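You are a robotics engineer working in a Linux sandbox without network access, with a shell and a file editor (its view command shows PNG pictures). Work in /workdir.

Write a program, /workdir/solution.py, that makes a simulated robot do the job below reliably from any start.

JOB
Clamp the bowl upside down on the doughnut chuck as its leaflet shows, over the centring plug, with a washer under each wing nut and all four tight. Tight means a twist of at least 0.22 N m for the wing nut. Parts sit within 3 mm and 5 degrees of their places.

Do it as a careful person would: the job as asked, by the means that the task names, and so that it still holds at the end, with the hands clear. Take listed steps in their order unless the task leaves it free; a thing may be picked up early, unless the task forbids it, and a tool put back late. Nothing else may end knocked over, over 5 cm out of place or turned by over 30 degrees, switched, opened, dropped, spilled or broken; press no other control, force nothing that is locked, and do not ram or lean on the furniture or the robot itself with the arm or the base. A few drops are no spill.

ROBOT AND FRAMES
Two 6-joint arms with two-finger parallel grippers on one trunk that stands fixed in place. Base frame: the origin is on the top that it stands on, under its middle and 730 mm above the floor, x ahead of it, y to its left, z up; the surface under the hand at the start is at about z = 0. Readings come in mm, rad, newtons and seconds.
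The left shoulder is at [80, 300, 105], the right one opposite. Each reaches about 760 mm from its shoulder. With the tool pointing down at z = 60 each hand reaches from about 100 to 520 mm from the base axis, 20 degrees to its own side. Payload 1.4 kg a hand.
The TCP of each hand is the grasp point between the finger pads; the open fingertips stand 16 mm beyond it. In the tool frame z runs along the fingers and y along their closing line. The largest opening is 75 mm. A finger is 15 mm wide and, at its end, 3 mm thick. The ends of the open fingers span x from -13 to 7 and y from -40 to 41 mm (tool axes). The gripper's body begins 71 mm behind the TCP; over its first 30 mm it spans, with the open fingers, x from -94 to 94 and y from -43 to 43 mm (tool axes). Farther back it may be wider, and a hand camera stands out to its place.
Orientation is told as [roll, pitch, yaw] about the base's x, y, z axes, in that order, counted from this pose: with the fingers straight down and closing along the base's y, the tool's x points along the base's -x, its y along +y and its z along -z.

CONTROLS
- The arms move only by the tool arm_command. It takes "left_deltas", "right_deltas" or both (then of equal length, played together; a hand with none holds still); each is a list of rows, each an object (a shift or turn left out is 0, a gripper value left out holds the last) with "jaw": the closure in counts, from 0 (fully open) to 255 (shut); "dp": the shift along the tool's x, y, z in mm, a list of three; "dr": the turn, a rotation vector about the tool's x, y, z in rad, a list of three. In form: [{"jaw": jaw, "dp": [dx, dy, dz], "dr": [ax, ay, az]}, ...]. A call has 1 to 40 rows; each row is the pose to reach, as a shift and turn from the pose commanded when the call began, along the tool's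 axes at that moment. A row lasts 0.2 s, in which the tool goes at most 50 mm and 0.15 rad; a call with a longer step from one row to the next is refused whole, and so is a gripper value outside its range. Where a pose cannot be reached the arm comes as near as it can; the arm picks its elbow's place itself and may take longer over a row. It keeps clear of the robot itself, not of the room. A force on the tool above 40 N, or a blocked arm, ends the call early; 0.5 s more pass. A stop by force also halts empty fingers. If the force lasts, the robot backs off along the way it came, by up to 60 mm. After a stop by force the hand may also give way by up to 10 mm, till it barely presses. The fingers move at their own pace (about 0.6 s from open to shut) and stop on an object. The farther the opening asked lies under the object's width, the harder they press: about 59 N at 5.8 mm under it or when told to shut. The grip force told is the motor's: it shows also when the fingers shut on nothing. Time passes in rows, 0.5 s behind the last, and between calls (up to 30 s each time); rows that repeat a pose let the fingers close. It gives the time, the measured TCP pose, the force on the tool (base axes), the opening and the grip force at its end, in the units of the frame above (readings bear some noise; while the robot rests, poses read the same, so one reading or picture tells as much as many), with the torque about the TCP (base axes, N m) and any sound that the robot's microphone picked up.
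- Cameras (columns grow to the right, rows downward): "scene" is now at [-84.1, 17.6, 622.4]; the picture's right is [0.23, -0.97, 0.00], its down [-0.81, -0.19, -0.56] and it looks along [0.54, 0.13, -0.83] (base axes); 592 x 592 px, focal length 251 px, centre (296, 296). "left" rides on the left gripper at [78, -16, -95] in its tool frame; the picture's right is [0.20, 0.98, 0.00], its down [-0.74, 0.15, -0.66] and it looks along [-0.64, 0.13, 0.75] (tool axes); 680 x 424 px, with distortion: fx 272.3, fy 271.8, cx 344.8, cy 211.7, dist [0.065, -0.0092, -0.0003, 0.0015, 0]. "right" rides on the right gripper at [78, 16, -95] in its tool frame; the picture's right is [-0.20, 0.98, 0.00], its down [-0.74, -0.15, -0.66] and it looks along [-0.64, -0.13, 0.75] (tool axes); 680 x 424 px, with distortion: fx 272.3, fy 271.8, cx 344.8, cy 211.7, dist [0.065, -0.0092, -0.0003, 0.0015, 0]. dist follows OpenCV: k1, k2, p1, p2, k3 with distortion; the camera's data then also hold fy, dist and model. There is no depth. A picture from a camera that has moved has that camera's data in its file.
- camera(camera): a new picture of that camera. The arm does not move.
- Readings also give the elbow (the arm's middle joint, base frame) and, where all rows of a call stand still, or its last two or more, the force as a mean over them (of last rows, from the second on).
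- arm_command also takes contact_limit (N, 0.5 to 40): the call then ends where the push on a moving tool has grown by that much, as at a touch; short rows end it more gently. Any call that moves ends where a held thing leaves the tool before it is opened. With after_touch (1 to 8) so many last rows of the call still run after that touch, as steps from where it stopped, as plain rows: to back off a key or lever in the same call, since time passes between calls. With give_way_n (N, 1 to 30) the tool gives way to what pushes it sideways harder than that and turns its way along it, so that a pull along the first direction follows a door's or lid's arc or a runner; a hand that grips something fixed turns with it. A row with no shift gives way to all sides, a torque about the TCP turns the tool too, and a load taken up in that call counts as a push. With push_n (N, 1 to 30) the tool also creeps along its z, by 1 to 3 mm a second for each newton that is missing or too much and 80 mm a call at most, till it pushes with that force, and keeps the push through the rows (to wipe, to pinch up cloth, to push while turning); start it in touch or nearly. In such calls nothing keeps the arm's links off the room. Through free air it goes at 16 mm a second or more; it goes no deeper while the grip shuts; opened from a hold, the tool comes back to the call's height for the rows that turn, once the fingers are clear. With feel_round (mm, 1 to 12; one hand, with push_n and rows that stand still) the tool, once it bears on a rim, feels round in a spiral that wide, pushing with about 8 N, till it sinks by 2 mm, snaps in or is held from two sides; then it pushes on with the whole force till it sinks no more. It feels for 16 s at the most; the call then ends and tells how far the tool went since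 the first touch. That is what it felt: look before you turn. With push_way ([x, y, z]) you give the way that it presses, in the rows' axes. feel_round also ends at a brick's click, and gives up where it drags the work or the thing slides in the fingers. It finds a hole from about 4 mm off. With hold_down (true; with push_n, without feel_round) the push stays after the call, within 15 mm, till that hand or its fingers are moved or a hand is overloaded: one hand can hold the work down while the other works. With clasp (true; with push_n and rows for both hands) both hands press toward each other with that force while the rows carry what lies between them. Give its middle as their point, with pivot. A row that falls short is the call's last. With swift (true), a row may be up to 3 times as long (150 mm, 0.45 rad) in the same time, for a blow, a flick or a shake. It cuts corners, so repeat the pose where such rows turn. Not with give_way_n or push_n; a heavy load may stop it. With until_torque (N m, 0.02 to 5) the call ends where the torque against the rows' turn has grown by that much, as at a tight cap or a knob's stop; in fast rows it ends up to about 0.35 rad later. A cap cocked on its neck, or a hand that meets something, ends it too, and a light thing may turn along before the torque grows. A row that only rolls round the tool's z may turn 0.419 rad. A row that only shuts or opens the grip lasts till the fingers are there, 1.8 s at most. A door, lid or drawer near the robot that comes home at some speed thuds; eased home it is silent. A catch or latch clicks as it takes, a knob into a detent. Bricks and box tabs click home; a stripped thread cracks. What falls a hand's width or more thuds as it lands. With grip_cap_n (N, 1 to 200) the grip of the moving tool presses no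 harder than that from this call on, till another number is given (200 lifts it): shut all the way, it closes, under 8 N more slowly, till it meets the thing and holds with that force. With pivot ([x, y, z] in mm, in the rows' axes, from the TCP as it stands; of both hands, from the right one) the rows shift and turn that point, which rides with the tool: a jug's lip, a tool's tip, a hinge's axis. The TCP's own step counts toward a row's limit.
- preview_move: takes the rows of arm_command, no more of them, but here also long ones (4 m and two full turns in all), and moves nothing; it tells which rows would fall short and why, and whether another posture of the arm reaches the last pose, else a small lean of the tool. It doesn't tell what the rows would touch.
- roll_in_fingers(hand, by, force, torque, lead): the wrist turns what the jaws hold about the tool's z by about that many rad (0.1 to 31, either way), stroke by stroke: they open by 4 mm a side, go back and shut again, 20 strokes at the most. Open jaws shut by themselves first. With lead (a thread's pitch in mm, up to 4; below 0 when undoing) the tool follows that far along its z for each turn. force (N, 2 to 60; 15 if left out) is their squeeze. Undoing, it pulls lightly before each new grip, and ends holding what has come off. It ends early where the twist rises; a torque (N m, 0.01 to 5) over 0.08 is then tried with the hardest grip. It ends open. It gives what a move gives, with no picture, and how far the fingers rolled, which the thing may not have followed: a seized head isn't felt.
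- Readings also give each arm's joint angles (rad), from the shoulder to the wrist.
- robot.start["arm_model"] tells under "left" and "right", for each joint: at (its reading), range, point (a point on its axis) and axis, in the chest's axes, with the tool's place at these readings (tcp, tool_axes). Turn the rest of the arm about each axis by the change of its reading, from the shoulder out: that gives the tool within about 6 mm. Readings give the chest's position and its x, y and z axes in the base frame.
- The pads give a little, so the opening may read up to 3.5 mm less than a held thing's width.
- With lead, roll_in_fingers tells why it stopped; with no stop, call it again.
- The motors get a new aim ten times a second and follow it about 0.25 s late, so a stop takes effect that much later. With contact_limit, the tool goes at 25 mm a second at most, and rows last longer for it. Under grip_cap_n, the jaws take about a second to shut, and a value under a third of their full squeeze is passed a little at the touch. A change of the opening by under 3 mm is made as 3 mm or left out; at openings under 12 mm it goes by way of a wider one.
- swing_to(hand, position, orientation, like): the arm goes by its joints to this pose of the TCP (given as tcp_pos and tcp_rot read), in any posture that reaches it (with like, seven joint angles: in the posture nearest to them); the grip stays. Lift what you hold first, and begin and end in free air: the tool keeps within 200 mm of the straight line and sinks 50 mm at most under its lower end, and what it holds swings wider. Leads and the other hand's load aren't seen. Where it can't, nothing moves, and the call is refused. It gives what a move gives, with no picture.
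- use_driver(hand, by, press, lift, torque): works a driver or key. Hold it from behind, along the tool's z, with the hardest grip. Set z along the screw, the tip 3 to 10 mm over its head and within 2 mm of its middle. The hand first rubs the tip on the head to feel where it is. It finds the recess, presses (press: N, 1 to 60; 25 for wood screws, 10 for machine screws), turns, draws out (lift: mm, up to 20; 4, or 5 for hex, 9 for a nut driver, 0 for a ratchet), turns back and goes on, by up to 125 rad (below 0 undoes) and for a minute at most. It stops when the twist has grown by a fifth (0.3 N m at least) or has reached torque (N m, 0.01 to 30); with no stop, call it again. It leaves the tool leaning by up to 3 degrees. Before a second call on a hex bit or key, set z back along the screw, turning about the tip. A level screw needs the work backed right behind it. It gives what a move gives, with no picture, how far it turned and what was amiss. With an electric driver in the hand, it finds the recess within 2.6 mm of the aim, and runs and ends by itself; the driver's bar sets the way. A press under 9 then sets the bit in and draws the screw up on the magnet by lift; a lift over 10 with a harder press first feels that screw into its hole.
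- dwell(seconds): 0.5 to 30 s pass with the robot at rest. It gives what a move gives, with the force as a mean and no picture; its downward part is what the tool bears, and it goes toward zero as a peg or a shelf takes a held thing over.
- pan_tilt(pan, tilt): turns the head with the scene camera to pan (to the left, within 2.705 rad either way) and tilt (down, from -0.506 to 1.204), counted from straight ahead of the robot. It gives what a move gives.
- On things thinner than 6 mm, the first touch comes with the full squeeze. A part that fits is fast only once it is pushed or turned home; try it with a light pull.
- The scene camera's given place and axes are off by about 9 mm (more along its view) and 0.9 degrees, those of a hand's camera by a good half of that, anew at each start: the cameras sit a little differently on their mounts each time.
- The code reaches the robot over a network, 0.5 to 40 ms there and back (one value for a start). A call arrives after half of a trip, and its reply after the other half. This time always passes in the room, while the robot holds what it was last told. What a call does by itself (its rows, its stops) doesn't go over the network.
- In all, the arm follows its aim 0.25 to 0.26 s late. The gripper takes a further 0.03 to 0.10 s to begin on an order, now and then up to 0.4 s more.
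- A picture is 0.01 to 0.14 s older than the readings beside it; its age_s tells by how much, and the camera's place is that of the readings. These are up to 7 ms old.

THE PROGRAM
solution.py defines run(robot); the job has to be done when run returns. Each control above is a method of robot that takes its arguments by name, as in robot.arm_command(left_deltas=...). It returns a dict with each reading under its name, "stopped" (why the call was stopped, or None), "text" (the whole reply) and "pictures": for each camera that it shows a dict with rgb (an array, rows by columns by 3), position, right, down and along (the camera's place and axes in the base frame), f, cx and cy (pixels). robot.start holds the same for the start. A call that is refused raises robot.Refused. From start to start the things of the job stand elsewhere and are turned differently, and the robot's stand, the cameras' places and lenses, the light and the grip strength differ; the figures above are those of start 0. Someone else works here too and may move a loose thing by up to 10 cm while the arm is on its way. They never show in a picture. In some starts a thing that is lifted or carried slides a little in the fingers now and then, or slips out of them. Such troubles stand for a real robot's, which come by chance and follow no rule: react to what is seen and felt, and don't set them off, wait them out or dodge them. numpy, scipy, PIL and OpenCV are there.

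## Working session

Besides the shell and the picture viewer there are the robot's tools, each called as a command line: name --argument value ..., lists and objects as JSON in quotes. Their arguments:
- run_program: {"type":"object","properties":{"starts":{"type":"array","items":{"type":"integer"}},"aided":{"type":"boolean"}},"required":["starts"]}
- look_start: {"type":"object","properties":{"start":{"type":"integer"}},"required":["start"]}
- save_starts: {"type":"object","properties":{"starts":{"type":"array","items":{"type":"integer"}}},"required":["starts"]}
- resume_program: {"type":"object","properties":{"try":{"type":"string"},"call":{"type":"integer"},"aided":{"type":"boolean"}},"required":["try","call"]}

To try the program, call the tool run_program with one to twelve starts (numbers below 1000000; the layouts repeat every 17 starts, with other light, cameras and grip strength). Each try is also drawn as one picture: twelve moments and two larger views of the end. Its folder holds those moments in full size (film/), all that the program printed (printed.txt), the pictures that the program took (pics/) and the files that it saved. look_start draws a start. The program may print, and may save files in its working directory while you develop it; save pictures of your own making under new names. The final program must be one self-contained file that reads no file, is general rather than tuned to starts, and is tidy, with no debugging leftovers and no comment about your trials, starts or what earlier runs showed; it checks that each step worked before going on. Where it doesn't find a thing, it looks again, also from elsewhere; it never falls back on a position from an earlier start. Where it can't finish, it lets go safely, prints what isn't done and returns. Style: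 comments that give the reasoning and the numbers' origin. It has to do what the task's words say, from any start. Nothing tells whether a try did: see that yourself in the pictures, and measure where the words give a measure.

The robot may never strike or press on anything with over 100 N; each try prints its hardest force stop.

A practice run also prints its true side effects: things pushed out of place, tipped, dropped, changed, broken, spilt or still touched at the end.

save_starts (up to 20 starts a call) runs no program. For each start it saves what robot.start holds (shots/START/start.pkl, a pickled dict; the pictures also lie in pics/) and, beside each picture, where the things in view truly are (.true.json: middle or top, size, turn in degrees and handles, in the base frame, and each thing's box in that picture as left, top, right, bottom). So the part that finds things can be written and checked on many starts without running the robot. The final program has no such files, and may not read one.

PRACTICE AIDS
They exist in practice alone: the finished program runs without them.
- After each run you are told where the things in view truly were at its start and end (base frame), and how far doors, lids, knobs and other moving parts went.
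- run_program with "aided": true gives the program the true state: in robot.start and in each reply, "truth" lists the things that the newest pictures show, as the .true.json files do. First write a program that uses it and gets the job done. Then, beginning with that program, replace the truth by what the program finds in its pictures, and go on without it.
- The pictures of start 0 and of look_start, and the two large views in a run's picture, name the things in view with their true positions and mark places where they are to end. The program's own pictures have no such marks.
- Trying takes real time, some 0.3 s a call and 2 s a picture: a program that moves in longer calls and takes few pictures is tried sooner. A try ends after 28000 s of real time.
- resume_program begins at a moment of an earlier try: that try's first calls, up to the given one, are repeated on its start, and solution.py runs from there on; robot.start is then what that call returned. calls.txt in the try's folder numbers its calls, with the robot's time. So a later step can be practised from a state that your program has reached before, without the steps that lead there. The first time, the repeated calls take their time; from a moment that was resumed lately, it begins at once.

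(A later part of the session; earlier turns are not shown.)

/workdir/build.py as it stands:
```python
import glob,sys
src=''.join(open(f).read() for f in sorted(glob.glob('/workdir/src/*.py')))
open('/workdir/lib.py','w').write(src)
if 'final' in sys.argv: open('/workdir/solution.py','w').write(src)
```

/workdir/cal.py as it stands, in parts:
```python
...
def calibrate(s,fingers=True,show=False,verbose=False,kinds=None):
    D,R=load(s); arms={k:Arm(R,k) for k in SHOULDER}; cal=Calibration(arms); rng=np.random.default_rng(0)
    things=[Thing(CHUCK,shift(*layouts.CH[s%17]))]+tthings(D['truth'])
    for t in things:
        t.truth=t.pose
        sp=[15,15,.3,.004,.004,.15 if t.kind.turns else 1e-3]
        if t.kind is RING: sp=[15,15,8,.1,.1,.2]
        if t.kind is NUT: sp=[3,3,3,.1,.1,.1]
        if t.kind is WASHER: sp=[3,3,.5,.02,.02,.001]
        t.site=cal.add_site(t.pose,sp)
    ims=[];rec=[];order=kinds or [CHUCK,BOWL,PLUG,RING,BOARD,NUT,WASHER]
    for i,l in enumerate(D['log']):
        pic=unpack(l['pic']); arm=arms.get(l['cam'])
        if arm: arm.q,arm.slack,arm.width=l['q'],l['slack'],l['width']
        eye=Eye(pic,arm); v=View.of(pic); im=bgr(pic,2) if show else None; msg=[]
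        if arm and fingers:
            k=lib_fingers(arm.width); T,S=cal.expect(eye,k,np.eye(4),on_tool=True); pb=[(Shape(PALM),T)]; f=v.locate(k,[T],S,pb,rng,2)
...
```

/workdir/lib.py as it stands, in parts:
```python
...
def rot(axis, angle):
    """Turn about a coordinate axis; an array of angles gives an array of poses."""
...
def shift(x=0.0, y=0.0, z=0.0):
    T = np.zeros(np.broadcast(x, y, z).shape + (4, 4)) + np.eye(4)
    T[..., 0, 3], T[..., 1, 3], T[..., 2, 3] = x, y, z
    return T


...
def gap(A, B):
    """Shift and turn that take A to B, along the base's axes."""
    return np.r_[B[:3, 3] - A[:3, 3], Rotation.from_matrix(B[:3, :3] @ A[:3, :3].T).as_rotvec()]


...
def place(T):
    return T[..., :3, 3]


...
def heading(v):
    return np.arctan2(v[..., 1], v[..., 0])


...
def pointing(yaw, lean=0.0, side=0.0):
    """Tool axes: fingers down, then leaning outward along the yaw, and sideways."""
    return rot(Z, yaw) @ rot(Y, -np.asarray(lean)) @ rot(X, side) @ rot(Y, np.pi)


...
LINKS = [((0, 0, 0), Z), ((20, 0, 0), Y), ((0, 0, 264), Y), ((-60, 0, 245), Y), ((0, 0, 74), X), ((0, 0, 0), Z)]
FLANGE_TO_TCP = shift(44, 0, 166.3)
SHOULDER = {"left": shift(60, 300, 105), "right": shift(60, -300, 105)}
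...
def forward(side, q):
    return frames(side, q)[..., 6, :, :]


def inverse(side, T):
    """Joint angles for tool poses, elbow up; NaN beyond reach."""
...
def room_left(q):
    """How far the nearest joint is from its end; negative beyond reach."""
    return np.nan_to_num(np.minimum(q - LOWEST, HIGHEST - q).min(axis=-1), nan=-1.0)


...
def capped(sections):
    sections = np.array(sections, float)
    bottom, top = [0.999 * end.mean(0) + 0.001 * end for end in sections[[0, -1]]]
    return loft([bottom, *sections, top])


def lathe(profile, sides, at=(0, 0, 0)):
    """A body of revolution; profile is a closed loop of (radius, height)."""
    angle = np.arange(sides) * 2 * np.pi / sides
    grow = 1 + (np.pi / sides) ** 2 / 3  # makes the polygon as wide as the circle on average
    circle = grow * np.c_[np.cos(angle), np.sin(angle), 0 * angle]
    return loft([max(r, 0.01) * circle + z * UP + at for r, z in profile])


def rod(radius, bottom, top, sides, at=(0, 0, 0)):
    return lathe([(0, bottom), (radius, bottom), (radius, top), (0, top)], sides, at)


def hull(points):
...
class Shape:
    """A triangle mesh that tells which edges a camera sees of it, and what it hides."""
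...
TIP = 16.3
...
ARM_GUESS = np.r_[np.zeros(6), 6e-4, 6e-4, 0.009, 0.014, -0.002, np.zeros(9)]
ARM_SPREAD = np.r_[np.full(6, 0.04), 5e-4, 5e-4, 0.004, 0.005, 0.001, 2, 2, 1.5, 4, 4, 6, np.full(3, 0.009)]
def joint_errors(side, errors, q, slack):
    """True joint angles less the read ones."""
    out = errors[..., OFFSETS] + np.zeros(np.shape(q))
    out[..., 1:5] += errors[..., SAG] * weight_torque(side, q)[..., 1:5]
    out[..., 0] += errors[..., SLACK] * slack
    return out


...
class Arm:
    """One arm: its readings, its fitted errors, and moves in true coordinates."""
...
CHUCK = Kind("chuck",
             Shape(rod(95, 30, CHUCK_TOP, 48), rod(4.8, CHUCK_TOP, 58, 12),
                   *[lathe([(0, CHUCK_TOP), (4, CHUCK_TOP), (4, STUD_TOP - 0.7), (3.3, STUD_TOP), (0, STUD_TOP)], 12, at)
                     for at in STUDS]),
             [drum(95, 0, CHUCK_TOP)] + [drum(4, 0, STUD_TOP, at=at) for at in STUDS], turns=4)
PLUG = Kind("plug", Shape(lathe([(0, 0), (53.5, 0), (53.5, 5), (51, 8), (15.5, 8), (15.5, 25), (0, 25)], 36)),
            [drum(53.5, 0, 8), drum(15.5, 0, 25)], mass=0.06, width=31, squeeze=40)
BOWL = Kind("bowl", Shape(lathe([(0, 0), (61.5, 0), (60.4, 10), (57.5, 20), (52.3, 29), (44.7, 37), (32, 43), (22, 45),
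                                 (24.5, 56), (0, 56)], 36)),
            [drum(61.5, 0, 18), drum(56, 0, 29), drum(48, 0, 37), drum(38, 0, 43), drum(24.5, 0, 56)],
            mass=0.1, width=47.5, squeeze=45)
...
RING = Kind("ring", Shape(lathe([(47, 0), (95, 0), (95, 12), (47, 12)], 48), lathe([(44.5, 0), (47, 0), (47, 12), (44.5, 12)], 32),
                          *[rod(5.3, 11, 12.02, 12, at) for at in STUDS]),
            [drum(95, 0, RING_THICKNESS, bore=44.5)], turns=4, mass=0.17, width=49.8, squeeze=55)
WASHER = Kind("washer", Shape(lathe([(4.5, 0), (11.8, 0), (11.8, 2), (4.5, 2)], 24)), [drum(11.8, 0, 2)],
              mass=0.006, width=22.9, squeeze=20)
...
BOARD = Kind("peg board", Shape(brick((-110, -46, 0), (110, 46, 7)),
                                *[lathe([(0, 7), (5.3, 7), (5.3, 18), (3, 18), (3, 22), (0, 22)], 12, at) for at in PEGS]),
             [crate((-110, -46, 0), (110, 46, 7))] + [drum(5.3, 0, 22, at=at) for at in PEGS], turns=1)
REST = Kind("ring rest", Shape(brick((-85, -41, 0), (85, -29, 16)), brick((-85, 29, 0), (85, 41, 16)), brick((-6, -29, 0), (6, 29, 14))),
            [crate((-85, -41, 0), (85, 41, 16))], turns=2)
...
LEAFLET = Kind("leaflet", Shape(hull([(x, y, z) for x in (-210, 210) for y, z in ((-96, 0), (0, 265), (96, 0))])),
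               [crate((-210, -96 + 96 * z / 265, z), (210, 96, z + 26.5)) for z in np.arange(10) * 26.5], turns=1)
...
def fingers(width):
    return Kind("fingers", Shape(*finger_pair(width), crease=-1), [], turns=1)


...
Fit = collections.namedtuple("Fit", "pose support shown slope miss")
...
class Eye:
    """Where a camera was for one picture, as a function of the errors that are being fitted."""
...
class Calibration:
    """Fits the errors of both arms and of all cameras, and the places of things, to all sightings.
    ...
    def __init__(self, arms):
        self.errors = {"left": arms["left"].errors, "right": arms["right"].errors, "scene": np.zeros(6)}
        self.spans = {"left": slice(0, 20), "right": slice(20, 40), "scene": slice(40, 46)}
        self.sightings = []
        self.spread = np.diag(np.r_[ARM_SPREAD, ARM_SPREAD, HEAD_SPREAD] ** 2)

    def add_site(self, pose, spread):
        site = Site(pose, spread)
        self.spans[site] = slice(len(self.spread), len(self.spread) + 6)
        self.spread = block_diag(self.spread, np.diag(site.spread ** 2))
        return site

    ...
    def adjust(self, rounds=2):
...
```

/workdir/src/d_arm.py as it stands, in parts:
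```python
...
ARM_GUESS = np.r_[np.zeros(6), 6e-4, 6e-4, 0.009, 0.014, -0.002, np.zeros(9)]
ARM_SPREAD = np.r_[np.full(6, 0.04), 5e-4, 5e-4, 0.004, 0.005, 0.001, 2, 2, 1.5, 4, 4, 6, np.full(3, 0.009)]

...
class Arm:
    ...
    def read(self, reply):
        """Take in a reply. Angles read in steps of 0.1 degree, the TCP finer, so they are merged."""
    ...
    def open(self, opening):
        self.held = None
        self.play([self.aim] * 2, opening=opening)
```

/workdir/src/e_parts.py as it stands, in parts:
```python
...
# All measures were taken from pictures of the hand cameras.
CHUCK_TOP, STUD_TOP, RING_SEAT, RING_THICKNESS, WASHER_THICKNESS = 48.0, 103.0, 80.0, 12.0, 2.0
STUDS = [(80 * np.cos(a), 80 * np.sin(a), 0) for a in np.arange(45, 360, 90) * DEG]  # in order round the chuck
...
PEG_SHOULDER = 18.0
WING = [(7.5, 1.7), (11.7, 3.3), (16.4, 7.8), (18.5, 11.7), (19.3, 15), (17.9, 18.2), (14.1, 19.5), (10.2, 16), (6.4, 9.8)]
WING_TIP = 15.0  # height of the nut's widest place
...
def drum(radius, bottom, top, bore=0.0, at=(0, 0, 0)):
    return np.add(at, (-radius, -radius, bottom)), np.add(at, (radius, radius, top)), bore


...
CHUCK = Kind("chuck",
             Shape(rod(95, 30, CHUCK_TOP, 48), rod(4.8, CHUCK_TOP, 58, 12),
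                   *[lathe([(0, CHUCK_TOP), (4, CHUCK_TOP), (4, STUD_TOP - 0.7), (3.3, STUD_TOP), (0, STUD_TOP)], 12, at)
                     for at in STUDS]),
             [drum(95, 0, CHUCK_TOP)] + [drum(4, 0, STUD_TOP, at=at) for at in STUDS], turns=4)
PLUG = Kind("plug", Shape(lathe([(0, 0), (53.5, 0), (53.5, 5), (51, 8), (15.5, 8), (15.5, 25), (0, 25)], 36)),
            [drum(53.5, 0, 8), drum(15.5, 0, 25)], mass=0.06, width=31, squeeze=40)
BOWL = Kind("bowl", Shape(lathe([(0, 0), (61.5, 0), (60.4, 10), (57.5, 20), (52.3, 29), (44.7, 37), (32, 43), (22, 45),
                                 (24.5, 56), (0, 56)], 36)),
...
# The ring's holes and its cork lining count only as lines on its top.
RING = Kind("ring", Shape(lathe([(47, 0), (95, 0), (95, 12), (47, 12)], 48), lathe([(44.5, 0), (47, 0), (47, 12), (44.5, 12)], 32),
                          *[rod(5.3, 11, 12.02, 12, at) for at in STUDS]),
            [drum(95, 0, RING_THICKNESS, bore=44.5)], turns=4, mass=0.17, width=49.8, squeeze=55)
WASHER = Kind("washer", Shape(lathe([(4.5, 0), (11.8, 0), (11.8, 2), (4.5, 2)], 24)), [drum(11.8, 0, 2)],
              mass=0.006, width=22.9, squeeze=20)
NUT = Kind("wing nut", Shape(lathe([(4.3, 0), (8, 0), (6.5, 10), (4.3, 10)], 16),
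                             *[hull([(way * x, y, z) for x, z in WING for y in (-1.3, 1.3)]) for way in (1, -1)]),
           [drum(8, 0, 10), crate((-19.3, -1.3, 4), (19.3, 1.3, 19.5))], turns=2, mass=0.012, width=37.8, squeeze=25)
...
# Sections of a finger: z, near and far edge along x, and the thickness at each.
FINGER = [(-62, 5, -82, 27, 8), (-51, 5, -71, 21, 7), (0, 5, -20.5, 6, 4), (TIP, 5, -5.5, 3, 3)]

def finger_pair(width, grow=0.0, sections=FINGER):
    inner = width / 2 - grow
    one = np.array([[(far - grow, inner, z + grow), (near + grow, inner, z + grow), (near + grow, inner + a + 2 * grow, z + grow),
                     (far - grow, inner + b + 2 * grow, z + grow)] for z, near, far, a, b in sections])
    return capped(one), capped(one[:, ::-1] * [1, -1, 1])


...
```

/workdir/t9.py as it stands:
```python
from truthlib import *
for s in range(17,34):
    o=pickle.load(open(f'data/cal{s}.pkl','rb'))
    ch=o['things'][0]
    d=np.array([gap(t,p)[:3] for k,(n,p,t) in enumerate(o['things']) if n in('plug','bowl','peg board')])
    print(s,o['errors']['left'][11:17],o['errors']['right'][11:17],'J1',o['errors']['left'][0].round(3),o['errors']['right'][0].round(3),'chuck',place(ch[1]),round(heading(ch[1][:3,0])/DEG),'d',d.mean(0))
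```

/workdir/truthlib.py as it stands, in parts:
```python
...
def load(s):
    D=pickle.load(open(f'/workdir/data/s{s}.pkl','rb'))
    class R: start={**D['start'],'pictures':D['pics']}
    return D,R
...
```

View /workdir/view/a.png

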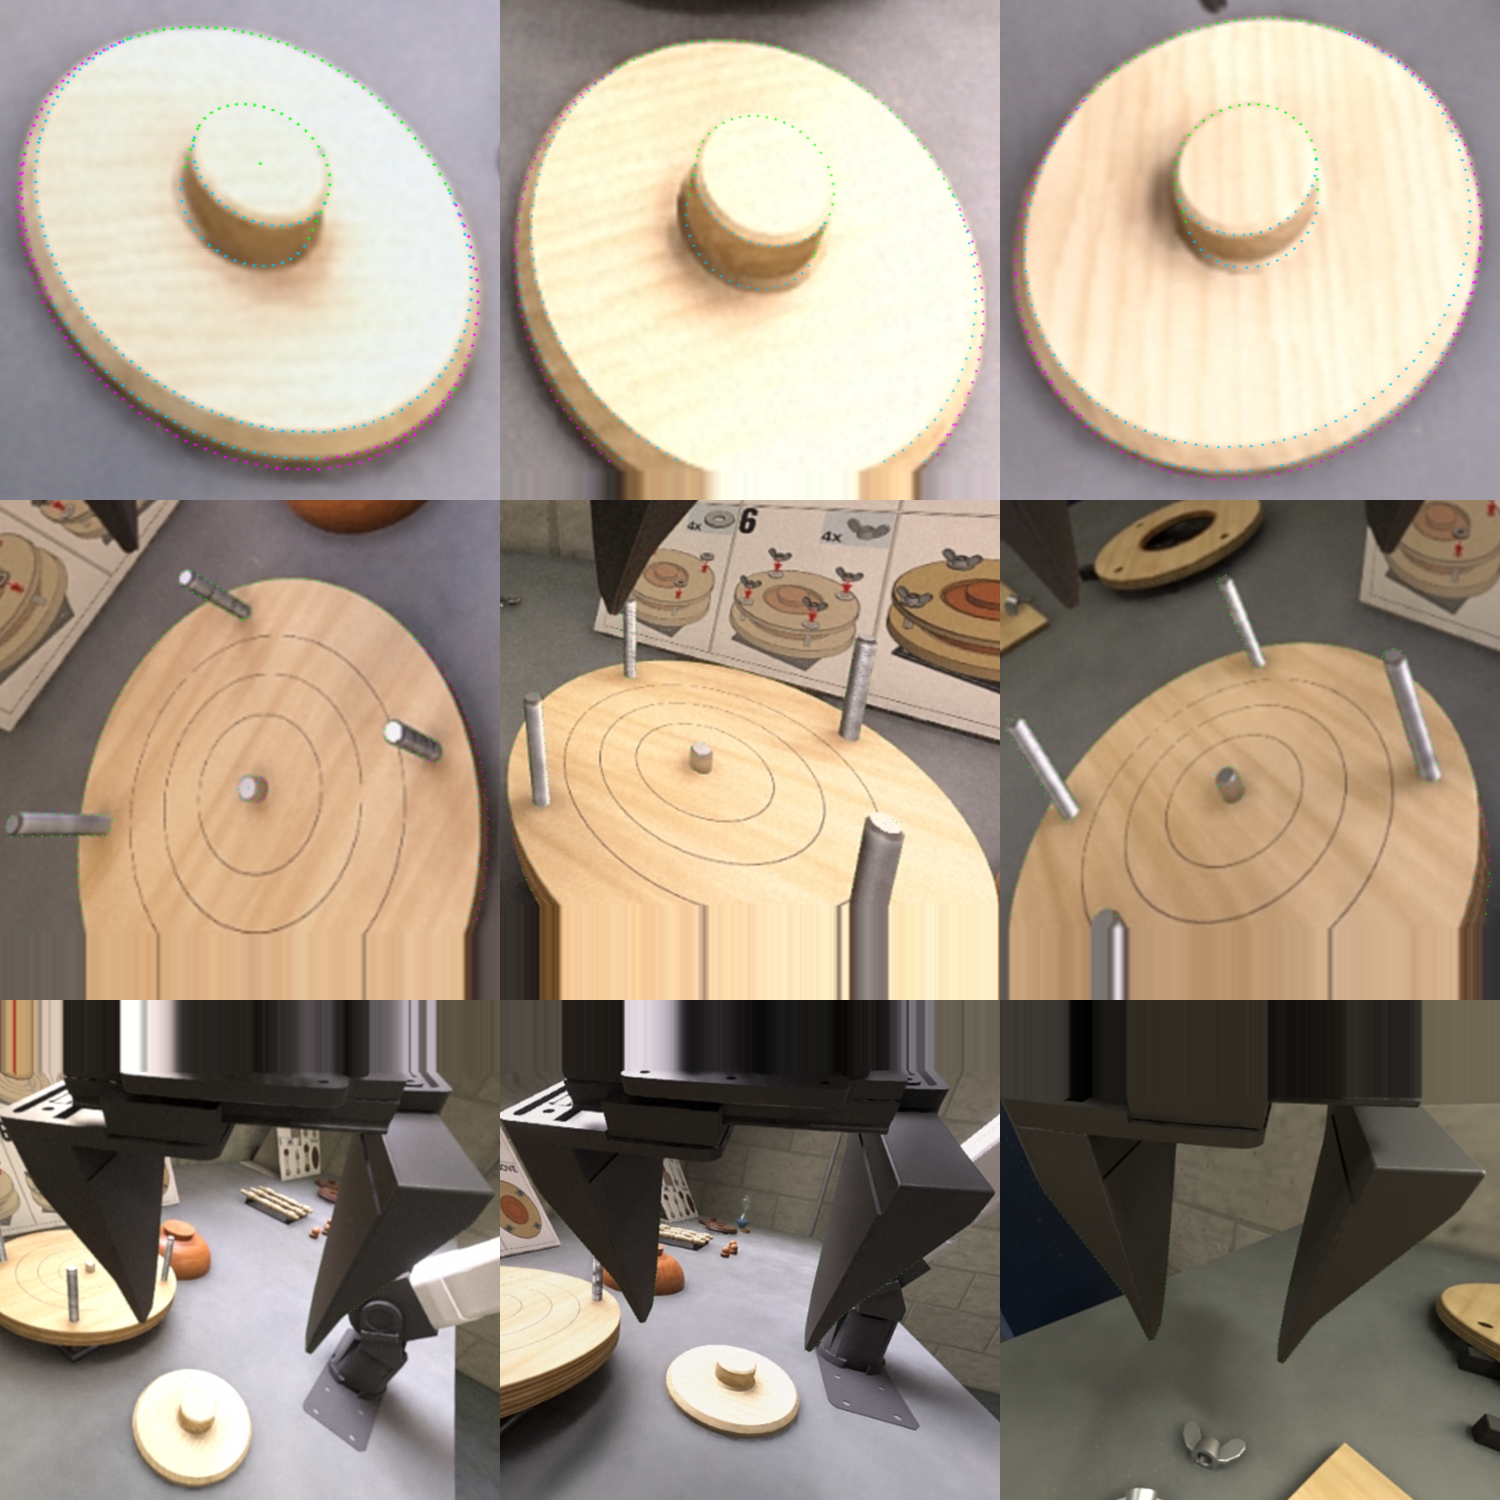

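```bash
cd /workdir && python3 - <<'EOF'
p='/workdir/src/e_parts.py'; s=open(p).read()
def rep(a,b):
    global s
    assert a in s,a
    s=s.replace(a,b)
rep("48.0, 103.0, 80.0","48.0, 104.5, 80.0")
rep("WING = [(7.5, 1.7), (11.7, 3.3), (16.4, 7.8), (18.5, 11.7), (19.3, 15), (17.9, 18.2), (14.1, 19.5), (10.2, 16), (6.4, 9.8)]",
    "WING = [(7.6, 1.5), (12, 3.1), (16.8, 8.1), (18.4, 11.5), (19.4, 15.1), (17.9, 18.6), (14.1, 19.6), (10, 16.6), (6.4, 10)]")
rep("Shape(rod(95, 30, CHUCK_TOP, 48), rod(4.8, CHUCK_TOP, 58, 12),","Shape(rod(94.8, 30.3, CHUCK_TOP, 48), rod(4.6, CHUCK_TOP, 58.3, 12),")
rep("(4, CHUCK_TOP), (4, STUD_TOP - 0.7), (3.3, STUD_TOP)","(3.8, CHUCK_TOP), (3.8, STUD_TOP - 0.7), (3.1, STUD_TOP)")
rep("Shape(lathe([(0, 0), (53.5, 0), (53.5, 5), (51, 8), (15.5, 8), (15.5, 25), (0, 25)], 36))","Shape(lathe([(0, 0), (54.3, 0), (54.3, 3.5), (51.4, 8.5), (15.8, 6.5), (15.8, 23), (0, 23)], 36), crease=0.9)")
rep("(60.4, 10), (57.5, 20), (52.3, 29), (44.7, 37), (32, 43), (22, 45),","(60.5, 10), (57.5, 20), (52.2, 29), (44.5, 37), (32.5, 43), (22.6, 44),")
rep("lathe([(44.5, 0), (47, 0), (47, 12), (44.5, 12)], 32)","lathe([(44.4, 4), (47, 4), (47, 12), (44, 12)], 32)")
rep("rod(5.3, 11, 12.02, 12, at)","rod(4.5, 11, 12.02, 12, at)")
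rep("(11.8, 0), (11.8, 2)","(12, 0), (12, 2)"); rep("drum(11.8, 0, 2)","drum(12, 0, 2)")
rep("lathe([(4.3, 0), (8, 0), (6.5, 10), (4.3, 10)], 16)","lathe([(4.5, 0), (8, 0), (6.4, 10.2), (4.5, 10.2)], 16)")
rep("*[hull([(way * x, y, z) for x, z in WING for y in (-1.3, 1.3)]) for way in (1, -1)]","*[capped([[(way * x, way * y, z) for x, z in WING] for y in (1.3, -1.3)]) for way in (1, -1)]")
rep("FINGER = [(-62, 5, -82, 27, 8), (-51, 5, -71, 21, 7), (0, 5, -20.5, 6, 4), (TIP, 5, -5.5, 3, 3)]","FINGER = [(-62, 5.3, -65, 27, 8), (-51, 5.3, -54.3, 24.4, 7), (-10.8, 5.3, -28.6, 7.4, 4), (16.8, 5.3, -7.4, 2.4, 2.4)]")
rep("inner = width / 2 - grow","inner = width / 2 + 0.7 - grow")
open(p,'w').write(s)
p='/workdir/src/d_arm.py'; s=open(p).read()
rep("2, 2, 1.5, 4, 4, 6,","4, 3, 1.5, 4, 4, 6,")
open(p,'w').write(s)
p='/workdir/cal.py'; s=open(p).read()
rep("if t.kind is NUT: sp=[3,3,3,.1,.1,.1]","if t.kind is NUT: sp=[6,6,3,.1,.1,.1]"); rep("sp=[3,3,.5,","sp=[6,6,.5,")
open(p,'w').write(s)
EOF
python3 build.py; export OMP_NUM_THREADS=1 OPENBLAS_NUM_THREADS=1; time python3 calall.py fing; python3 t9.py
```

```text
left mean [ 0.08  0.27 -0.14  0.02  0.42 -0.24  0.62  0.66  8.12 15.19 -1.94  1.68  2.02  0.24 -0.14 -0.91 -0.61 -0.21  0.31  0.01]
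   std [0.43 0.36 0.36 2.4  1.25 2.08 0.29 0.14 3.07 2.73 0.61 7.73 2.28 1.47 3.19 2.09 5.89 0.25 0.33 0.33]
   sig [0.28 0.26 0.34 0.26 0.08 0.18 0.34 0.49 2.   3.58 0.53 1.81 1.33 1.12 0.33 0.21 0.17 0.07 0.11 0.12]
right mean [ 0.35  0.09 -0.31 -0.47  0.67  0.95  0.55  0.61  8.81 15.15 -1.87 -0.93 -1.03  0.01  0.47 -0.06 -0.48 -0.13 -0.21  0.09]
   std [0.37 0.35 0.39 1.58 1.05 2.87 0.28 0.08 2.84 2.87 0.6  5.65 2.05 0.82 3.67 3.05 4.85 0.38 0.37 0.22]
   sig [0.3  0.27 0.4  0.31 0.08 0.21 0.4  0.49 2.63 3.77 0.62 1.91 1.37 1.28 0.35 0.23 0.18 0.08 0.12 0.12]
scene [ 1.23 -1.11  4.92 -0.37 -0.02 -0.02] [ 3.91  4.54 12.49  0.55  0.3   0.47]
bowl 91 res [0.96 1.99 4.47] support [0.74 0.83 0.89]
chuck 131 res [1.23 2.41 4.71] support [0.65 0.74 0.81]
fingers 285 res [0.8  1.44 2.87] support [0.61 0.74 0.81]
peg board 127 res [1.38 2.36 4.94] support [0.61 0.72 0.83]
plug 120 res [1.41 2.76 4.8 ] support [0.59 0.69 0.76]
ring 133 res [1.18 2.53 4.27] support [0.64 0.76 0.84]
washer 224 res [0.86 1.52 3.47] support [0.66 0.84 0.92]
wing nut 107 res [0.68 1.2  1.75] support [0.48 0.6  0.71]
17 [-7.37  4.47  0.9   1.41  1.51  4.87] [-5.18 -3.66 -2.35  0.12  0.01 -1.05] J1 0.003 -0.001 chuck [634.43  53.81  -0.7 ] 90 d [-2.03 -1.13  0.04]
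18 [  3.56  -0.14  -1.     2.33  -1.76 -15.66] [ -0.57  -0.35   0.15   6.16  -2.19 -13.18] J1 0.006 0.005 chuck [ 305.87 -284.64   -0.46] 0 d [1.21 0.24 0.2 ]
19 [ 7.5   4.04  1.7  -1.07 -2.37  1.18] [ 3.76 -1.93 -0.15 -2.51 -0.04  4.35] J1 -0.004 0.002 chuck [ 303.23 -185.97   -0.29] 0 d [-1.4  -0.66  0.16]
20 [-0.41 -0.84  1.15 -7.99  0.06  3.04] [-3.63  0.13  0.27 -4.99  2.81 -0.41] J1 -0.002 0.005 chuck [ 355.72 -135.     -0.28] 0 d [0.73 0.23 0.09]
21 [ 4.58  3.61 -1.28  0.61 -1.73 -0.95] [-13.87   2.37   1.71  -5.5   -3.54  -0.01] J1 0.024 0.013 chuck [ 309.6  -383.41   -0.53] 0 d [ 4.78 -0.34  0.35]
22 [18.01  4.7  -3.56  1.39  0.96  0.16] [ 1.54 -4.3  -0.25  5.66  3.23  7.89] J1 0.003 0.013 chuck [ 207.99 -380.16   -0.25] 1 d [2.18 2.97 0.16]
23 [ 3.54  0.26 -1.3   1.15 -2.45 -6.51] [-0.91 -1.61 -0.42  4.59 -5.38  4.77] J1 0.002 0.009 chuck [ 354.74 -135.03   -0.39] 90 d [0.32 0.2  0.24]
24 [-8.19  4.6   2.78  0.54 -1.78 -2.85] [ 8.15 -3.33  0.25  2.44 -3.16 -5.85] J1 -0.005 -0.003 chuck [ 354.33 -138.47   -0.12] 0 d [-0.29 -2.75  0.11]
25 [ 8.6   2.78  0.13  1.71 -0.84 -6.67] [-6.53 -2.03  1.02  0.24 -2.76 -2.27] J1 0.006 0.011 chuck [ 356.01 -135.09   -0.31] 0 d [ 0.9  -0.13  0.15]
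26 [ 1.83  0.37  0.64 -4.68 -3.29  0.33] [ 2.22  0.16  0.41 -0.51  1.73  1.41] J1 -0.013 0.013 chuck [ 354.39 -136.19   -0.37] 0 d [-0.45 -0.61  0.13]
27 [-1.13 -0.74  0.8   4.14 -3.51  7.45] [ 7.94 -2.3  -0.52 -3.47  4.98  0.89] J1 -0.005 -0.001 chuck [ 353.87 -135.97   -0.35] 0 d [-0.25 -0.57  0.11]
28 [10.1   1.47 -0.48 -2.47 -0.47 -5.9 ] [ 4.91 -0.38 -0.27  5.6  -1.59 -3.51] J1 -0.0 0.018 chuck [ 305.18 -384.07   -0.41] 0 d [0.46 0.61 0.15]
29 [-16.92   6.72   2.32  -3.19  -1.77   2.36] [-3.18 -1.67 -0.32 -2.61  1.36 -2.4 ] J1 -0.004 -0.005 chuck [ 355.55 -137.33   -0.23] 0 d [ 0.87 -2.56  0.03]
30 [ 4.99 -1.39 -0.36 -3.44 -1.74 -1.69] [-5.15  0.87 -0.54  4.34  5.91  0.97] J1 0.005 0.001 chuck [ 487.37 -268.82   -0.72] 45 d [-0.32 -0.46  0.15]
31 [ 3.78  1.1   0.09  4.32  0.46 10.35] [ 1.52 -3.12  0.4   0.82  1.29 -6.26] J1 0.0 0.007 chuck [ 305.42 -384.74   -0.22] 0 d [ 0.11 -0.23  0.1 ]
32 [-2.48  1.49  0.78  0.11  5.42 -2.66] [-8.13  0.36  0.05 -0.24 -2.53  2.2 ] J1 0.003 0.01 chuck [635.01  56.2   -0.4 ] 0 d [0.27 1.03 0.04]
33 [-1.51  1.92  0.83  2.83 -2.19  2.84] [ 1.26  3.36  0.67 -2.15 -1.16  4.37] J1 0.002 0.008 chuck [ 303.75 -388.22   -0.46] 0 d [-1.36 -2.58  0.15]
real	0m49.421s
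user	1m32.859s
sys	0m0.334s
```

```bash
cd /workdir && python3 - <<'EOF'
p='/workdir/src/h_calib.py'; s=open(p).read()
s=s.replace('''        self.spans = {"left": slice(0, 20), "right": slice(20, 40), "scene": slice(40, 46)}
''','''        n = len(ARM_GUESS)
        self.spans = {"left": slice(0, n), "right": slice(n, 2 * n), "scene": slice(2 * n, 2 * n + 6)}
''')
open(p,'w').write(s)
EOF
python3 build.py; cat > ext.py <<'EOF'
import lib,sys; from truthlib import *
KN={k.name:k for k in (CHUCK,PLUG,BOWL,RING,WASHER,NUT,BOARD,REST,LEAFLET)}
G0,S0=ARM_GUESS.copy(),ARM_SPREAD.copy(); S0[11:14]=2,2,1.5
EX={'tilt':(2,.015),'gain':(6,.015),'link':(6,3),'tw':(4,.01)}
def tt(side,e,q,slack):
    x=e[...,20:]; b=e[...,11:14]
    qq=q+joint_errors(side,e,q,slack)+x[...,2:8]*(q-[0,0,1.8,1.1,0,0])
    T=shift(b[...,0],b[...,1],b[...,2])@SHOULDER[side]@rot(X,x[...,0])@rot(Y,x[...,1])
    L=x[...,8:14]; W=x[...,14:18]
    add=[shift(),shift(L[...,0],L[...,1],0)@rot(X,W[...,0]),shift(0,0,L[...,2])@rot(Z,W[...,1]),shift(0,0,L[...,3])@rot(X,W[...,2])@rot(Z,W[...,3]),shift(0,0,L[...,4]),shift(L[...,5])]
    for j,(o,a) in enumerate(LINKS): T=T@shift(*o)@add[j]@rot(a,qq[...,j])
    return T@FLANGE_TO_TCP
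lib.true_tool=tt
DATA={s:(load(s),pickle.load(open(f'data/cal{s}.pkl','rb'))) for s in range(17,34)}
for (D,R),o in DATA.values():
    for l in D['log']: l['pic'].pop('png')
def solve(s,on):
    sp=np.concatenate([np.full(n,v if k in on else 1e-7) for k,(n,v) in EX.items()])
    for k in on:
        if isinstance(k,int): sp[k]=np.concatenate([np.full(n,v) for n,v in EX.values()])[k]
    lib.ARM_GUESS=np.r_[G0,0*sp]; lib.ARM_SPREAD=np.r_[S0,sp]
    (D,R),o=DATA[s]; arms={k:Arm(R,k) for k in SHOULDER}; cal=Calibration(arms)
    for k in cal.errors: cal.errors[k][:len(o['errors'][k])]=o['errors'][k]
    sites=[cal.add_site(p,[50,50,8,.1,.1,.2] if n in('ring','wing nut') else [50,50,.5,.02,.02,.01] if n=='washer' else [50,50,.3,.004,.004,.1]) for n,p,t in o['things']]
    for st,(n,p,t) in zip(sites,o['things']):
        if n not in('ring','wing nut'): st.guess=shift(*place(p)[:2],18 if n=='washer' else 0)@rot(Z,heading(p[:3,0]))
    eyes={}
    for i,l in enumerate(D['log']):
        a=arms.get(l['cam'])
        if a: a.q,a.slack=l['q'],l['slack']
        eyes[i]=Eye(l['pic'],a)
    for i,n,f,k in o['rec']: cal.add(eyes[i],KN.get(n) or fingers(75),None if k is None else sites[k],Fit(*f))
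    cal.adjust(3)
    chi=np.sum(16*np.log1p(cal.residuals**2/16))+sum(np.sum(((cal.errors[k]-lib.ARM_GUESS)/lib.ARM_SPREAD)**2) for k in arms)+sum(np.sum((gap(x.guess,x.pose)/x.spread)**2) for x in sites)
    n=len(lib.ARM_SPREAD); ld=-np.linalg.slogdet(cal.spread)[1]+4*np.log(lib.ARM_SPREAD).sum()
    return chi,chi+ld,[cal.errors[k] for k in arms]
if __name__=='__main__':
    base=None
    for on in ([],['tilt'],['gain'],['link'],['tw'],list(EX)):
        r=[solve(s,on) for s in DATA]; ev=sum(x[1] for x in r); base=base or ev
        print(on,'chi',round(sum(x[0] for x in r)),'evidence',round(ev-base),flush=True)
    E=np.array([x[2] for x in r]); sc=np.r_[np.full(8,1e3),np.ones(6),np.full(4,1e3)]
    for k in (0,1): print(E[:,k,20:].mean(0)*sc,'\n',E[:,k,20:].std(0)*sc, E[:,k,11:14].std(0))
EOF
export OMP_NUM_THREADS=1 OPENBLAS_NUM_THREADS=1; time python3 ext.py
```

```text
[] chi 2767 evidence 0
['tilt'] chi 1702 evidence -763
['gain'] chi 2525 evidence 340
['link'] chi 2521 evidence 67
['tw'] chi 2541 evidence 8
['tilt', 'gain', 'link', 'tw'] chi 1384 evidence -117
[  3.61 -13.37   2.88  -0.59   0.02   2.29  -2.85   0.31   0.     0.39  -0.05  -0.12   0.11   0.22   0.72   1.19   1.59  -0.76] 
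 [3.23 5.23 4.86 4.49 2.89 3.14 2.91 2.21 0.53 1.3  0.93 0.73 0.87 0.73 4.79 3.84 4.33 3.79] [2.43 1.37 0.37]
[  0.86 -14.95   1.62  -0.22   0.4    0.09  -2.38   0.38  -0.04  -0.16  -0.02   0.     0.01  -0.19  -0.91   0.49   0.8   -0.3 ] 
 [4.27 4.42 2.58 3.05 3.62 5.57 2.76 1.67 0.55 1.05 0.65 0.59 0.6  0.76 3.52 2.75 3.54 2.07] [2.35 1.59 0.47]
real	0m7.811s
user	0m7.711s
sys	0m0.096s
```

```bash
cd /workdir && cat > t9.py <<'EOF'
from ext import *
import ext
ext.EX['tilt']=(2,.03)
E=[]
for s in DATA:
    c,ev,e=solve(s,['tilt']); E.append(e)
    print(s,round(c),*[np.r_[x[20:22]*1e3,x[11:14],x[:3]*1e3].round(1) for x in e])
E=np.array(E); sc=np.r_[np.full(11,1e3),np.ones(6),np.full(5,1e3)]
for k in (0,1): print(E[:,k,:22].mean(0)*sc,'\n',E[:,k,:22].std(0)*sc)
EOF
python3 t9.py
```

```text
17 114 [  8.2 -12.9  -3.5   2.5   0.   -0.6   4.3  -8.1] [-11.4 -12.7  -3.3  -2.7  -1.2 -11.6   3.7 -10.5]
18 75 [ 0.6 -9.6  0.7  0.3 -1.8 12.9 12.2 -6.6] [  1.8 -19.3  -0.5   0.3  -0.2  11.9  10.8   0.1]
19 109 [  1.3 -25.6   2.4   3.5  -0.3   0.5  17.1   9.3] [  0.8 -17.1   1.9  -1.9  -0.3   2.7  10.5   0.8]
20 96 [ -0.3 -11.2  -1.1  -0.5  -0.5   1.9   8.1  -4.1] [-1.2 -7.  -1.9  0.7 -0.5  7.3  0.1 -5.8]
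21 117 [  6.6 -16.4   0.6   4.7  -0.2  44.4   9.    0.2] [ 9.6 -9.4 -6.3  1.4  1.8 33.5  1.6 -0.5]
22 134 [ 16.3 -10.7   6.    5.   -2.7  25.5  -4.7  -7.3] [  0.8 -23.    0.7  -1.7  -0.1  34.6  10.    7.6]
23 71 [  2.3 -22.5   0.3   0.9  -1.3   9.5  15.1  -1.2] [  1.5 -15.   -0.1  -1.   -0.9  13.9   5.2  -0.6]
24 85 [  4.8  -7.5  -3.    1.6   0.9 -20.7   2.7  -4.9] [ -3.5 -10.7   2.3  -4.3  -0.1 -23.5   5.9   2.5]
25 94 [ -0.2 -13.2   3.    3.8  -0.8  21.2   8.4   3.2] [  0.4 -17.1  -3.2  -0.5   0.3  22.4  12.2  -4. ]
26 78 [ -0.5 -19.    0.4  -0.1  -1.3 -12.6  12.2  -2.4] [  2.2 -14.8   0.7  -0.1  -0.3  11.9  13.7  -7. ]
27 91 [  1.3  -9.4  -0.6  -1.1  -0.4 -11.2   4.4  -3.2] [ -2.1 -19.8   3.1  -2.   -1.   -9.5   7.9   5.4]
28 84 [  7.4 -15.7   3.8   1.3  -0.3   7.8   8.3   4.8] [  2.2 -21.9   2.2  -0.4  -1.1  24.1  10.    2.5]
29 184 [  1.6 -13.   -7.    3.6   0.9 -22.1  -3.4   6.8] [ -3.2  -7.4  -3.6  -3.9  -0.8 -23.2   1.   -4.3]
30 114 [  5.4 -18.    0.3  -0.5  -0.8  22.9  12.7  -5.3] [  3.6 -11.3  -1.9   1.6  -0.2  13.9  -0.1   1.9]
31 62 [  1.9 -10.9   0.9   1.7   0.1   5.   -0.6   6. ] [  3.9 -20.8   0.4  -2.6  -0.1  12.2   5.8  10.1]
32 91 [  5.5 -11.1  -1.6   0.5   0.4  14.2  -0.9   6.5] [  1.1 -14.8  -3.8   1.1   0.4  12.4   6.7  -2.8]
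33 75 [  9.8 -17.7  -0.6  -0.    0.6  -3.8   7.7   0.2] [  2.6 -19.3  -1.1   0.8  -0.2   4.   14.1   3.9]
[  5.58   6.62  -0.35  -1.77   8.94  -4.38   0.51   0.61   8.07  16.08  -2.02   0.06   1.59  -0.44  -0.09  -0.87  -0.6   -3.35   5.25  -0.13   4.23 -14.38] 
 [16.86  6.22  5.37 42.01 21.99 36.38  0.25  0.11  2.56  2.74  0.7   2.89  1.87  0.92  3.18  2.07  5.9   3.82  5.47  5.71  4.35  4.79]
[  8.06   7.    -0.04 -14.77  10.63  16.07   0.52   0.63   9.83  16.65  -1.84  -0.85  -0.9   -0.27   0.49  -0.01  -0.45  -1.9   -3.8    1.63   0.54 -15.38] 
 [16.57  4.53  5.19 26.81 18.67 50.01  0.22  0.06  2.27  2.53  0.56  2.54  1.76  0.69  3.66  3.06  4.83  6.44  6.59  3.96  4.2   4.87]
```

```bash
cd /workdir && python3 - <<'EOF'
s=open('ext.py').read()
s=s.replace("S0[11:14]=2,2,1.5","S0[11:14]=12,12,6")
s=s.replace("    eyes={}\n","    for st,(n,p,t) in zip(sites,o['things']):\n        if n in('plug','bowl','peg board'): st.guess=t; st.spread[:2]=.5\n    eyes={}\n")
open('ext.py','w').write(s)
EOF
cat >> t9.py <<'EOF'
rng=np.random.default_rng(0)
for k,side in enumerate(SHOULDER):
    T=shift(60+rng.uniform(150,420,40),(300,-300)[k]+rng.uniform(-300,300,40),rng.uniform(20,200,40))@pointing(rng.uniform(-1,1,40),rng.uniform(0,.5,40)); q=inverse(side,T); q=q[room_left(q)>0]
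    d=np.array([place(tt(side,e,q,0))-place(forward(side,q)) for e in E[:,k]]); print(side,d.mean((0,1)),d.std((0,1)),d.mean(1).std(0))
    C=np.corrcoef(E[:,k][:,[0,1,2,3,4,5,11,12,13,20,21]].T); print(C)
EOF
python3 t9.py; python3 ext.py
```

```text
17 97 [  8.2 -13.8 -12.    4.    0.1   5.7   6.8  -8.9] [-10.3 -13.7  -8.4  -1.7  -2.   -6.    5.8 -14.2]
18 72 [ -0.4 -10.3   2.7  -0.6  -3.5   4.4  11.3 -11.4] [  1.  -18.6  -3.8   0.1   0.2   2.3  10.4   0.9]
19 104 [  0.8 -24.3   5.9   4.1  -0.5  -3.   15.8   8.4] [  0.8 -15.3   3.6  -1.1  -1.7   0.7  11.3  -7.2]
20 93 [ -0.6 -11.2  -2.3  -1.4  -0.7  -1.3   7.7  -4.8] [ -1.2  -6.7  -5.    0.3  -1.6   4.4   0.7 -11.5]
21 86 [  4.4 -17.6   4.1   4.8  -0.5  15.8  15.6  -3.7] [  9.2  -9.7 -18.9   2.1   5.1   4.7   1.   13. ]
22 92 [  8.6  -7.4  24.9   2.3  -7.4 -12.6   0.2 -22.7] [ -1.2 -21.4  -2.9  -5.4  -0.8  -2.3  15.1  -1.3]
23 68 [  1.6 -21.7   1.8   0.   -2.6   2.   13.3  -5.8] [  1.8 -14.3  -3.1  -1.2  -2.6   6.9   5.2  -8.1]
24 78 [  4.5  -7.2 -11.1   4.5   1.    2.9   1.9  -4. ] [-3.5 -9.1  8.8 -0.9 -1.   2.   5.7 -2.7]
25 83 [ -0.3 -12.5   8.1   3.3  -1.7   3.1   4.3   2.9] [  0.1 -16.8  -9.7  -0.7   1.5   5.6  13.1  -0.7]
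26 75 [ -0.8 -19.2  -0.8  -0.3  -2.   -9.1  12.3  -4.6] [  2.  -14.1   1.8  -0.   -1.   15.4  13.7 -11.2]
27 89 [ 1.5 -9.2 -2.7 -1.7 -0.8 -1.4  3.1 -4.1] [ -1.6 -17.7   7.1  -1.4  -3.8  -0.3   5.7  -5. ]
28 74 [  6.7 -12.8  10.8   0.9  -0.7  -4.    7.8   2.7] [  1.1 -20.2   2.3  -0.7  -3.1  13.    8.2  -4.5]
29 138 [  0.8 -14.5 -21.4   7.4   1.5   0.4  -0.8   8.1] [-2.7 -8.  -3.7  0.  -1.9 -0.4  1.9 -9.3]
30 112 [  3.8 -17.7   2.3  -1.   -3.1  10.2  11.6 -10.2] [  1.8 -11.3  -7.5   1.5  -0.9   1.6   0.2  -1.6]
31 58 [  1.5 -10.6   3.    1.    0.1  -0.2   0.3   5.9] [  3.4 -20.9   0.   -4.2  -1.2   9.6   6.    5.2]
32 79 [  2.8 -13.2  -2.8   2.7   0.4   1.4   2.    7.7] [ -0.6 -16.3 -12.7   3.2   1.1  -0.5   9.1  -3.1]
33 75 [  9.7 -16.9  -4.8   3.2   2.6   6.5   7.9   8. ] [  2.5 -18.2   0.9   4.9  -0.5  13.5  12.7   3.5]
[  1.22   7.12  -2.15  -0.06   8.85  -4.68   0.53   0.61   8.28  16.23  -2.04   0.34   1.97  -1.05  -0.09  -0.87  -0.6   -3.32   5.22  -0.11   3.11 -14.12] 
 [ 6.5   5.33  8.34 45.47 22.17 36.56  0.24  0.1   2.21  2.84  0.68  9.85  2.52  2.21  3.19  2.07  5.9   3.87  5.54  5.74  3.32  4.7 ]
[  4.12   7.39  -3.4  -11.61  10.62  16.24   0.51   0.63   9.64  16.92  -1.85  -3.01  -0.3   -0.83   0.49   0.    -0.45  -1.84  -3.78   1.67   0.15 -14.83] 
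 [ 5.76  4.64  6.6  31.16 18.65 50.12  0.22  0.07  1.78  2.54  0.53  6.89  2.36  1.98  3.64  3.06  4.83  6.48  6.58  3.96  3.81  4.44]
left [-0.71  0.85 -0.5 ] [2.65 4.98 2.82] [1.45 1.36 2.35]
[[ 1.    0.33  0.15 -0.34  0.81  0.27 -0.35  0.21  0.4   0.11 -0.2 ]
 [ 0.33  1.   -0.08  0.18  0.    0.26  0.18 -0.23 -0.12 -0.15 -0.75]
 [ 0.15 -0.08  1.   -0.59  0.36 -0.16 -0.41  0.38  0.8  -0.2  -0.33]
 [-0.34  0.18 -0.59  1.   -0.51  0.02  0.98 -0.41 -0.85  0.17  0.12]
 [ 0.81  0.    0.36 -0.51  1.    0.06 -0.48  0.68  0.57  0.3  -0.17]
 [ 0.27  0.26 -0.16  0.02  0.06  1.   -0.04 -0.54 -0.1   0.01 -0.23]
 [-0.35  0.18 -0.41  0.98 -0.48 -0.04  1.   -0.35 -0.75  0.15  0.06]
 [ 0.21 -0.23  0.38 -0.41  0.68 -0.54 -0.35  1.    0.43  0.28 -0.1 ]
 [ 0.4  -0.12  0.8  -0.85  0.57 -0.1  -0.75  0.43  1.    0.03 -0.14]
 [ 0.11 -0.15 -0.2   0.17  0.3   0.01  0.15  0.28  0.03  1.    0.15]
 [-0.2  -0.75 -0.33  0.12 -0.17 -0.23  0.06 -0.1  -0.14  0.15  1.  ]]
right [-1.14  0.23  0.15] [2.26 4.07 2.24] [1.17 1.   1.76]
[[ 1.    0.24  0.21  0.17  0.87  0.04  0.23  0.25  0.01  0.58 -0.21]
 [ 0.24  1.    0.01  0.25  0.3   0.24  0.26 -0.16  0.   -0.03 -0.7 ]
 [ 0.21  0.01  1.   -0.48  0.32 -0.04 -0.3   0.19  0.69  0.73 -0.26]
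 [ 0.17  0.25 -0.48  1.   -0.02  0.28  0.98 -0.32 -0.81 -0.35 -0.15]
 [ 0.87  0.3   0.32 -0.02  1.    0.02  0.04  0.47  0.14  0.59 -0.32]
 [ 0.04  0.24 -0.04  0.28  0.02  1.    0.3  -0.79 -0.36 -0.08 -0.56]
 [ 0.23  0.26 -0.3   0.98  0.04  0.3   1.   -0.32 -0.73 -0.24 -0.22]
 [ 0.25 -0.16  0.19 -0.32  0.47 -0.79 -0.32  1.    0.38  0.29  0.33]
 [ 0.01  0.    0.69 -0.81  0.14 -0.36 -0.73  0.38  1.    0.53  0.16]
 [ 0.58 -0.03  0.73 -0.35  0.59 -0.08 -0.24  0.29  0.53  1.   -0.1 ]
 [-0.21 -0.7  -0.26 -0.15 -0.32 -0.56 -0.22  0.33  0.16 -0.1   1.  ]]
[] chi 2513 evidence 0
['tilt'] chi 1500 evidence -717
['gain'] chi 2309 evidence 371
['link'] chi 2264 evidence 50
['tw'] chi 2279 evidence 1
['tilt', 'gain', 'link', 'tw'] chi 1225 evidence -44
[  2.61 -13.07   1.66  -0.21  -0.04   1.55  -3.28   0.02  -0.01   0.     0.12  -0.21   0.06   0.12   0.81   0.84   1.85  -1.17] 
 [2.88 5.18 2.71 3.99 2.68 2.73 2.86 1.81 0.44 1.35 0.91 0.61 0.71 0.72 5.04 3.69 4.14 3.49] [9.38 2.29 1.87]
[  0.33 -14.12   0.92  -0.07   0.57  -0.27  -2.46  -0.01   0.14  -0.17   0.1    0.06  -0.27  -0.19  -0.82   0.32   0.8   -0.3 ] 
 [3.93 3.98 1.54 2.41 3.24 4.74 2.98 1.5  0.41 1.07 0.65 0.51 0.72 0.78 3.16 2.75 3.6  1.91] [6.94 2.39 1.72]
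```

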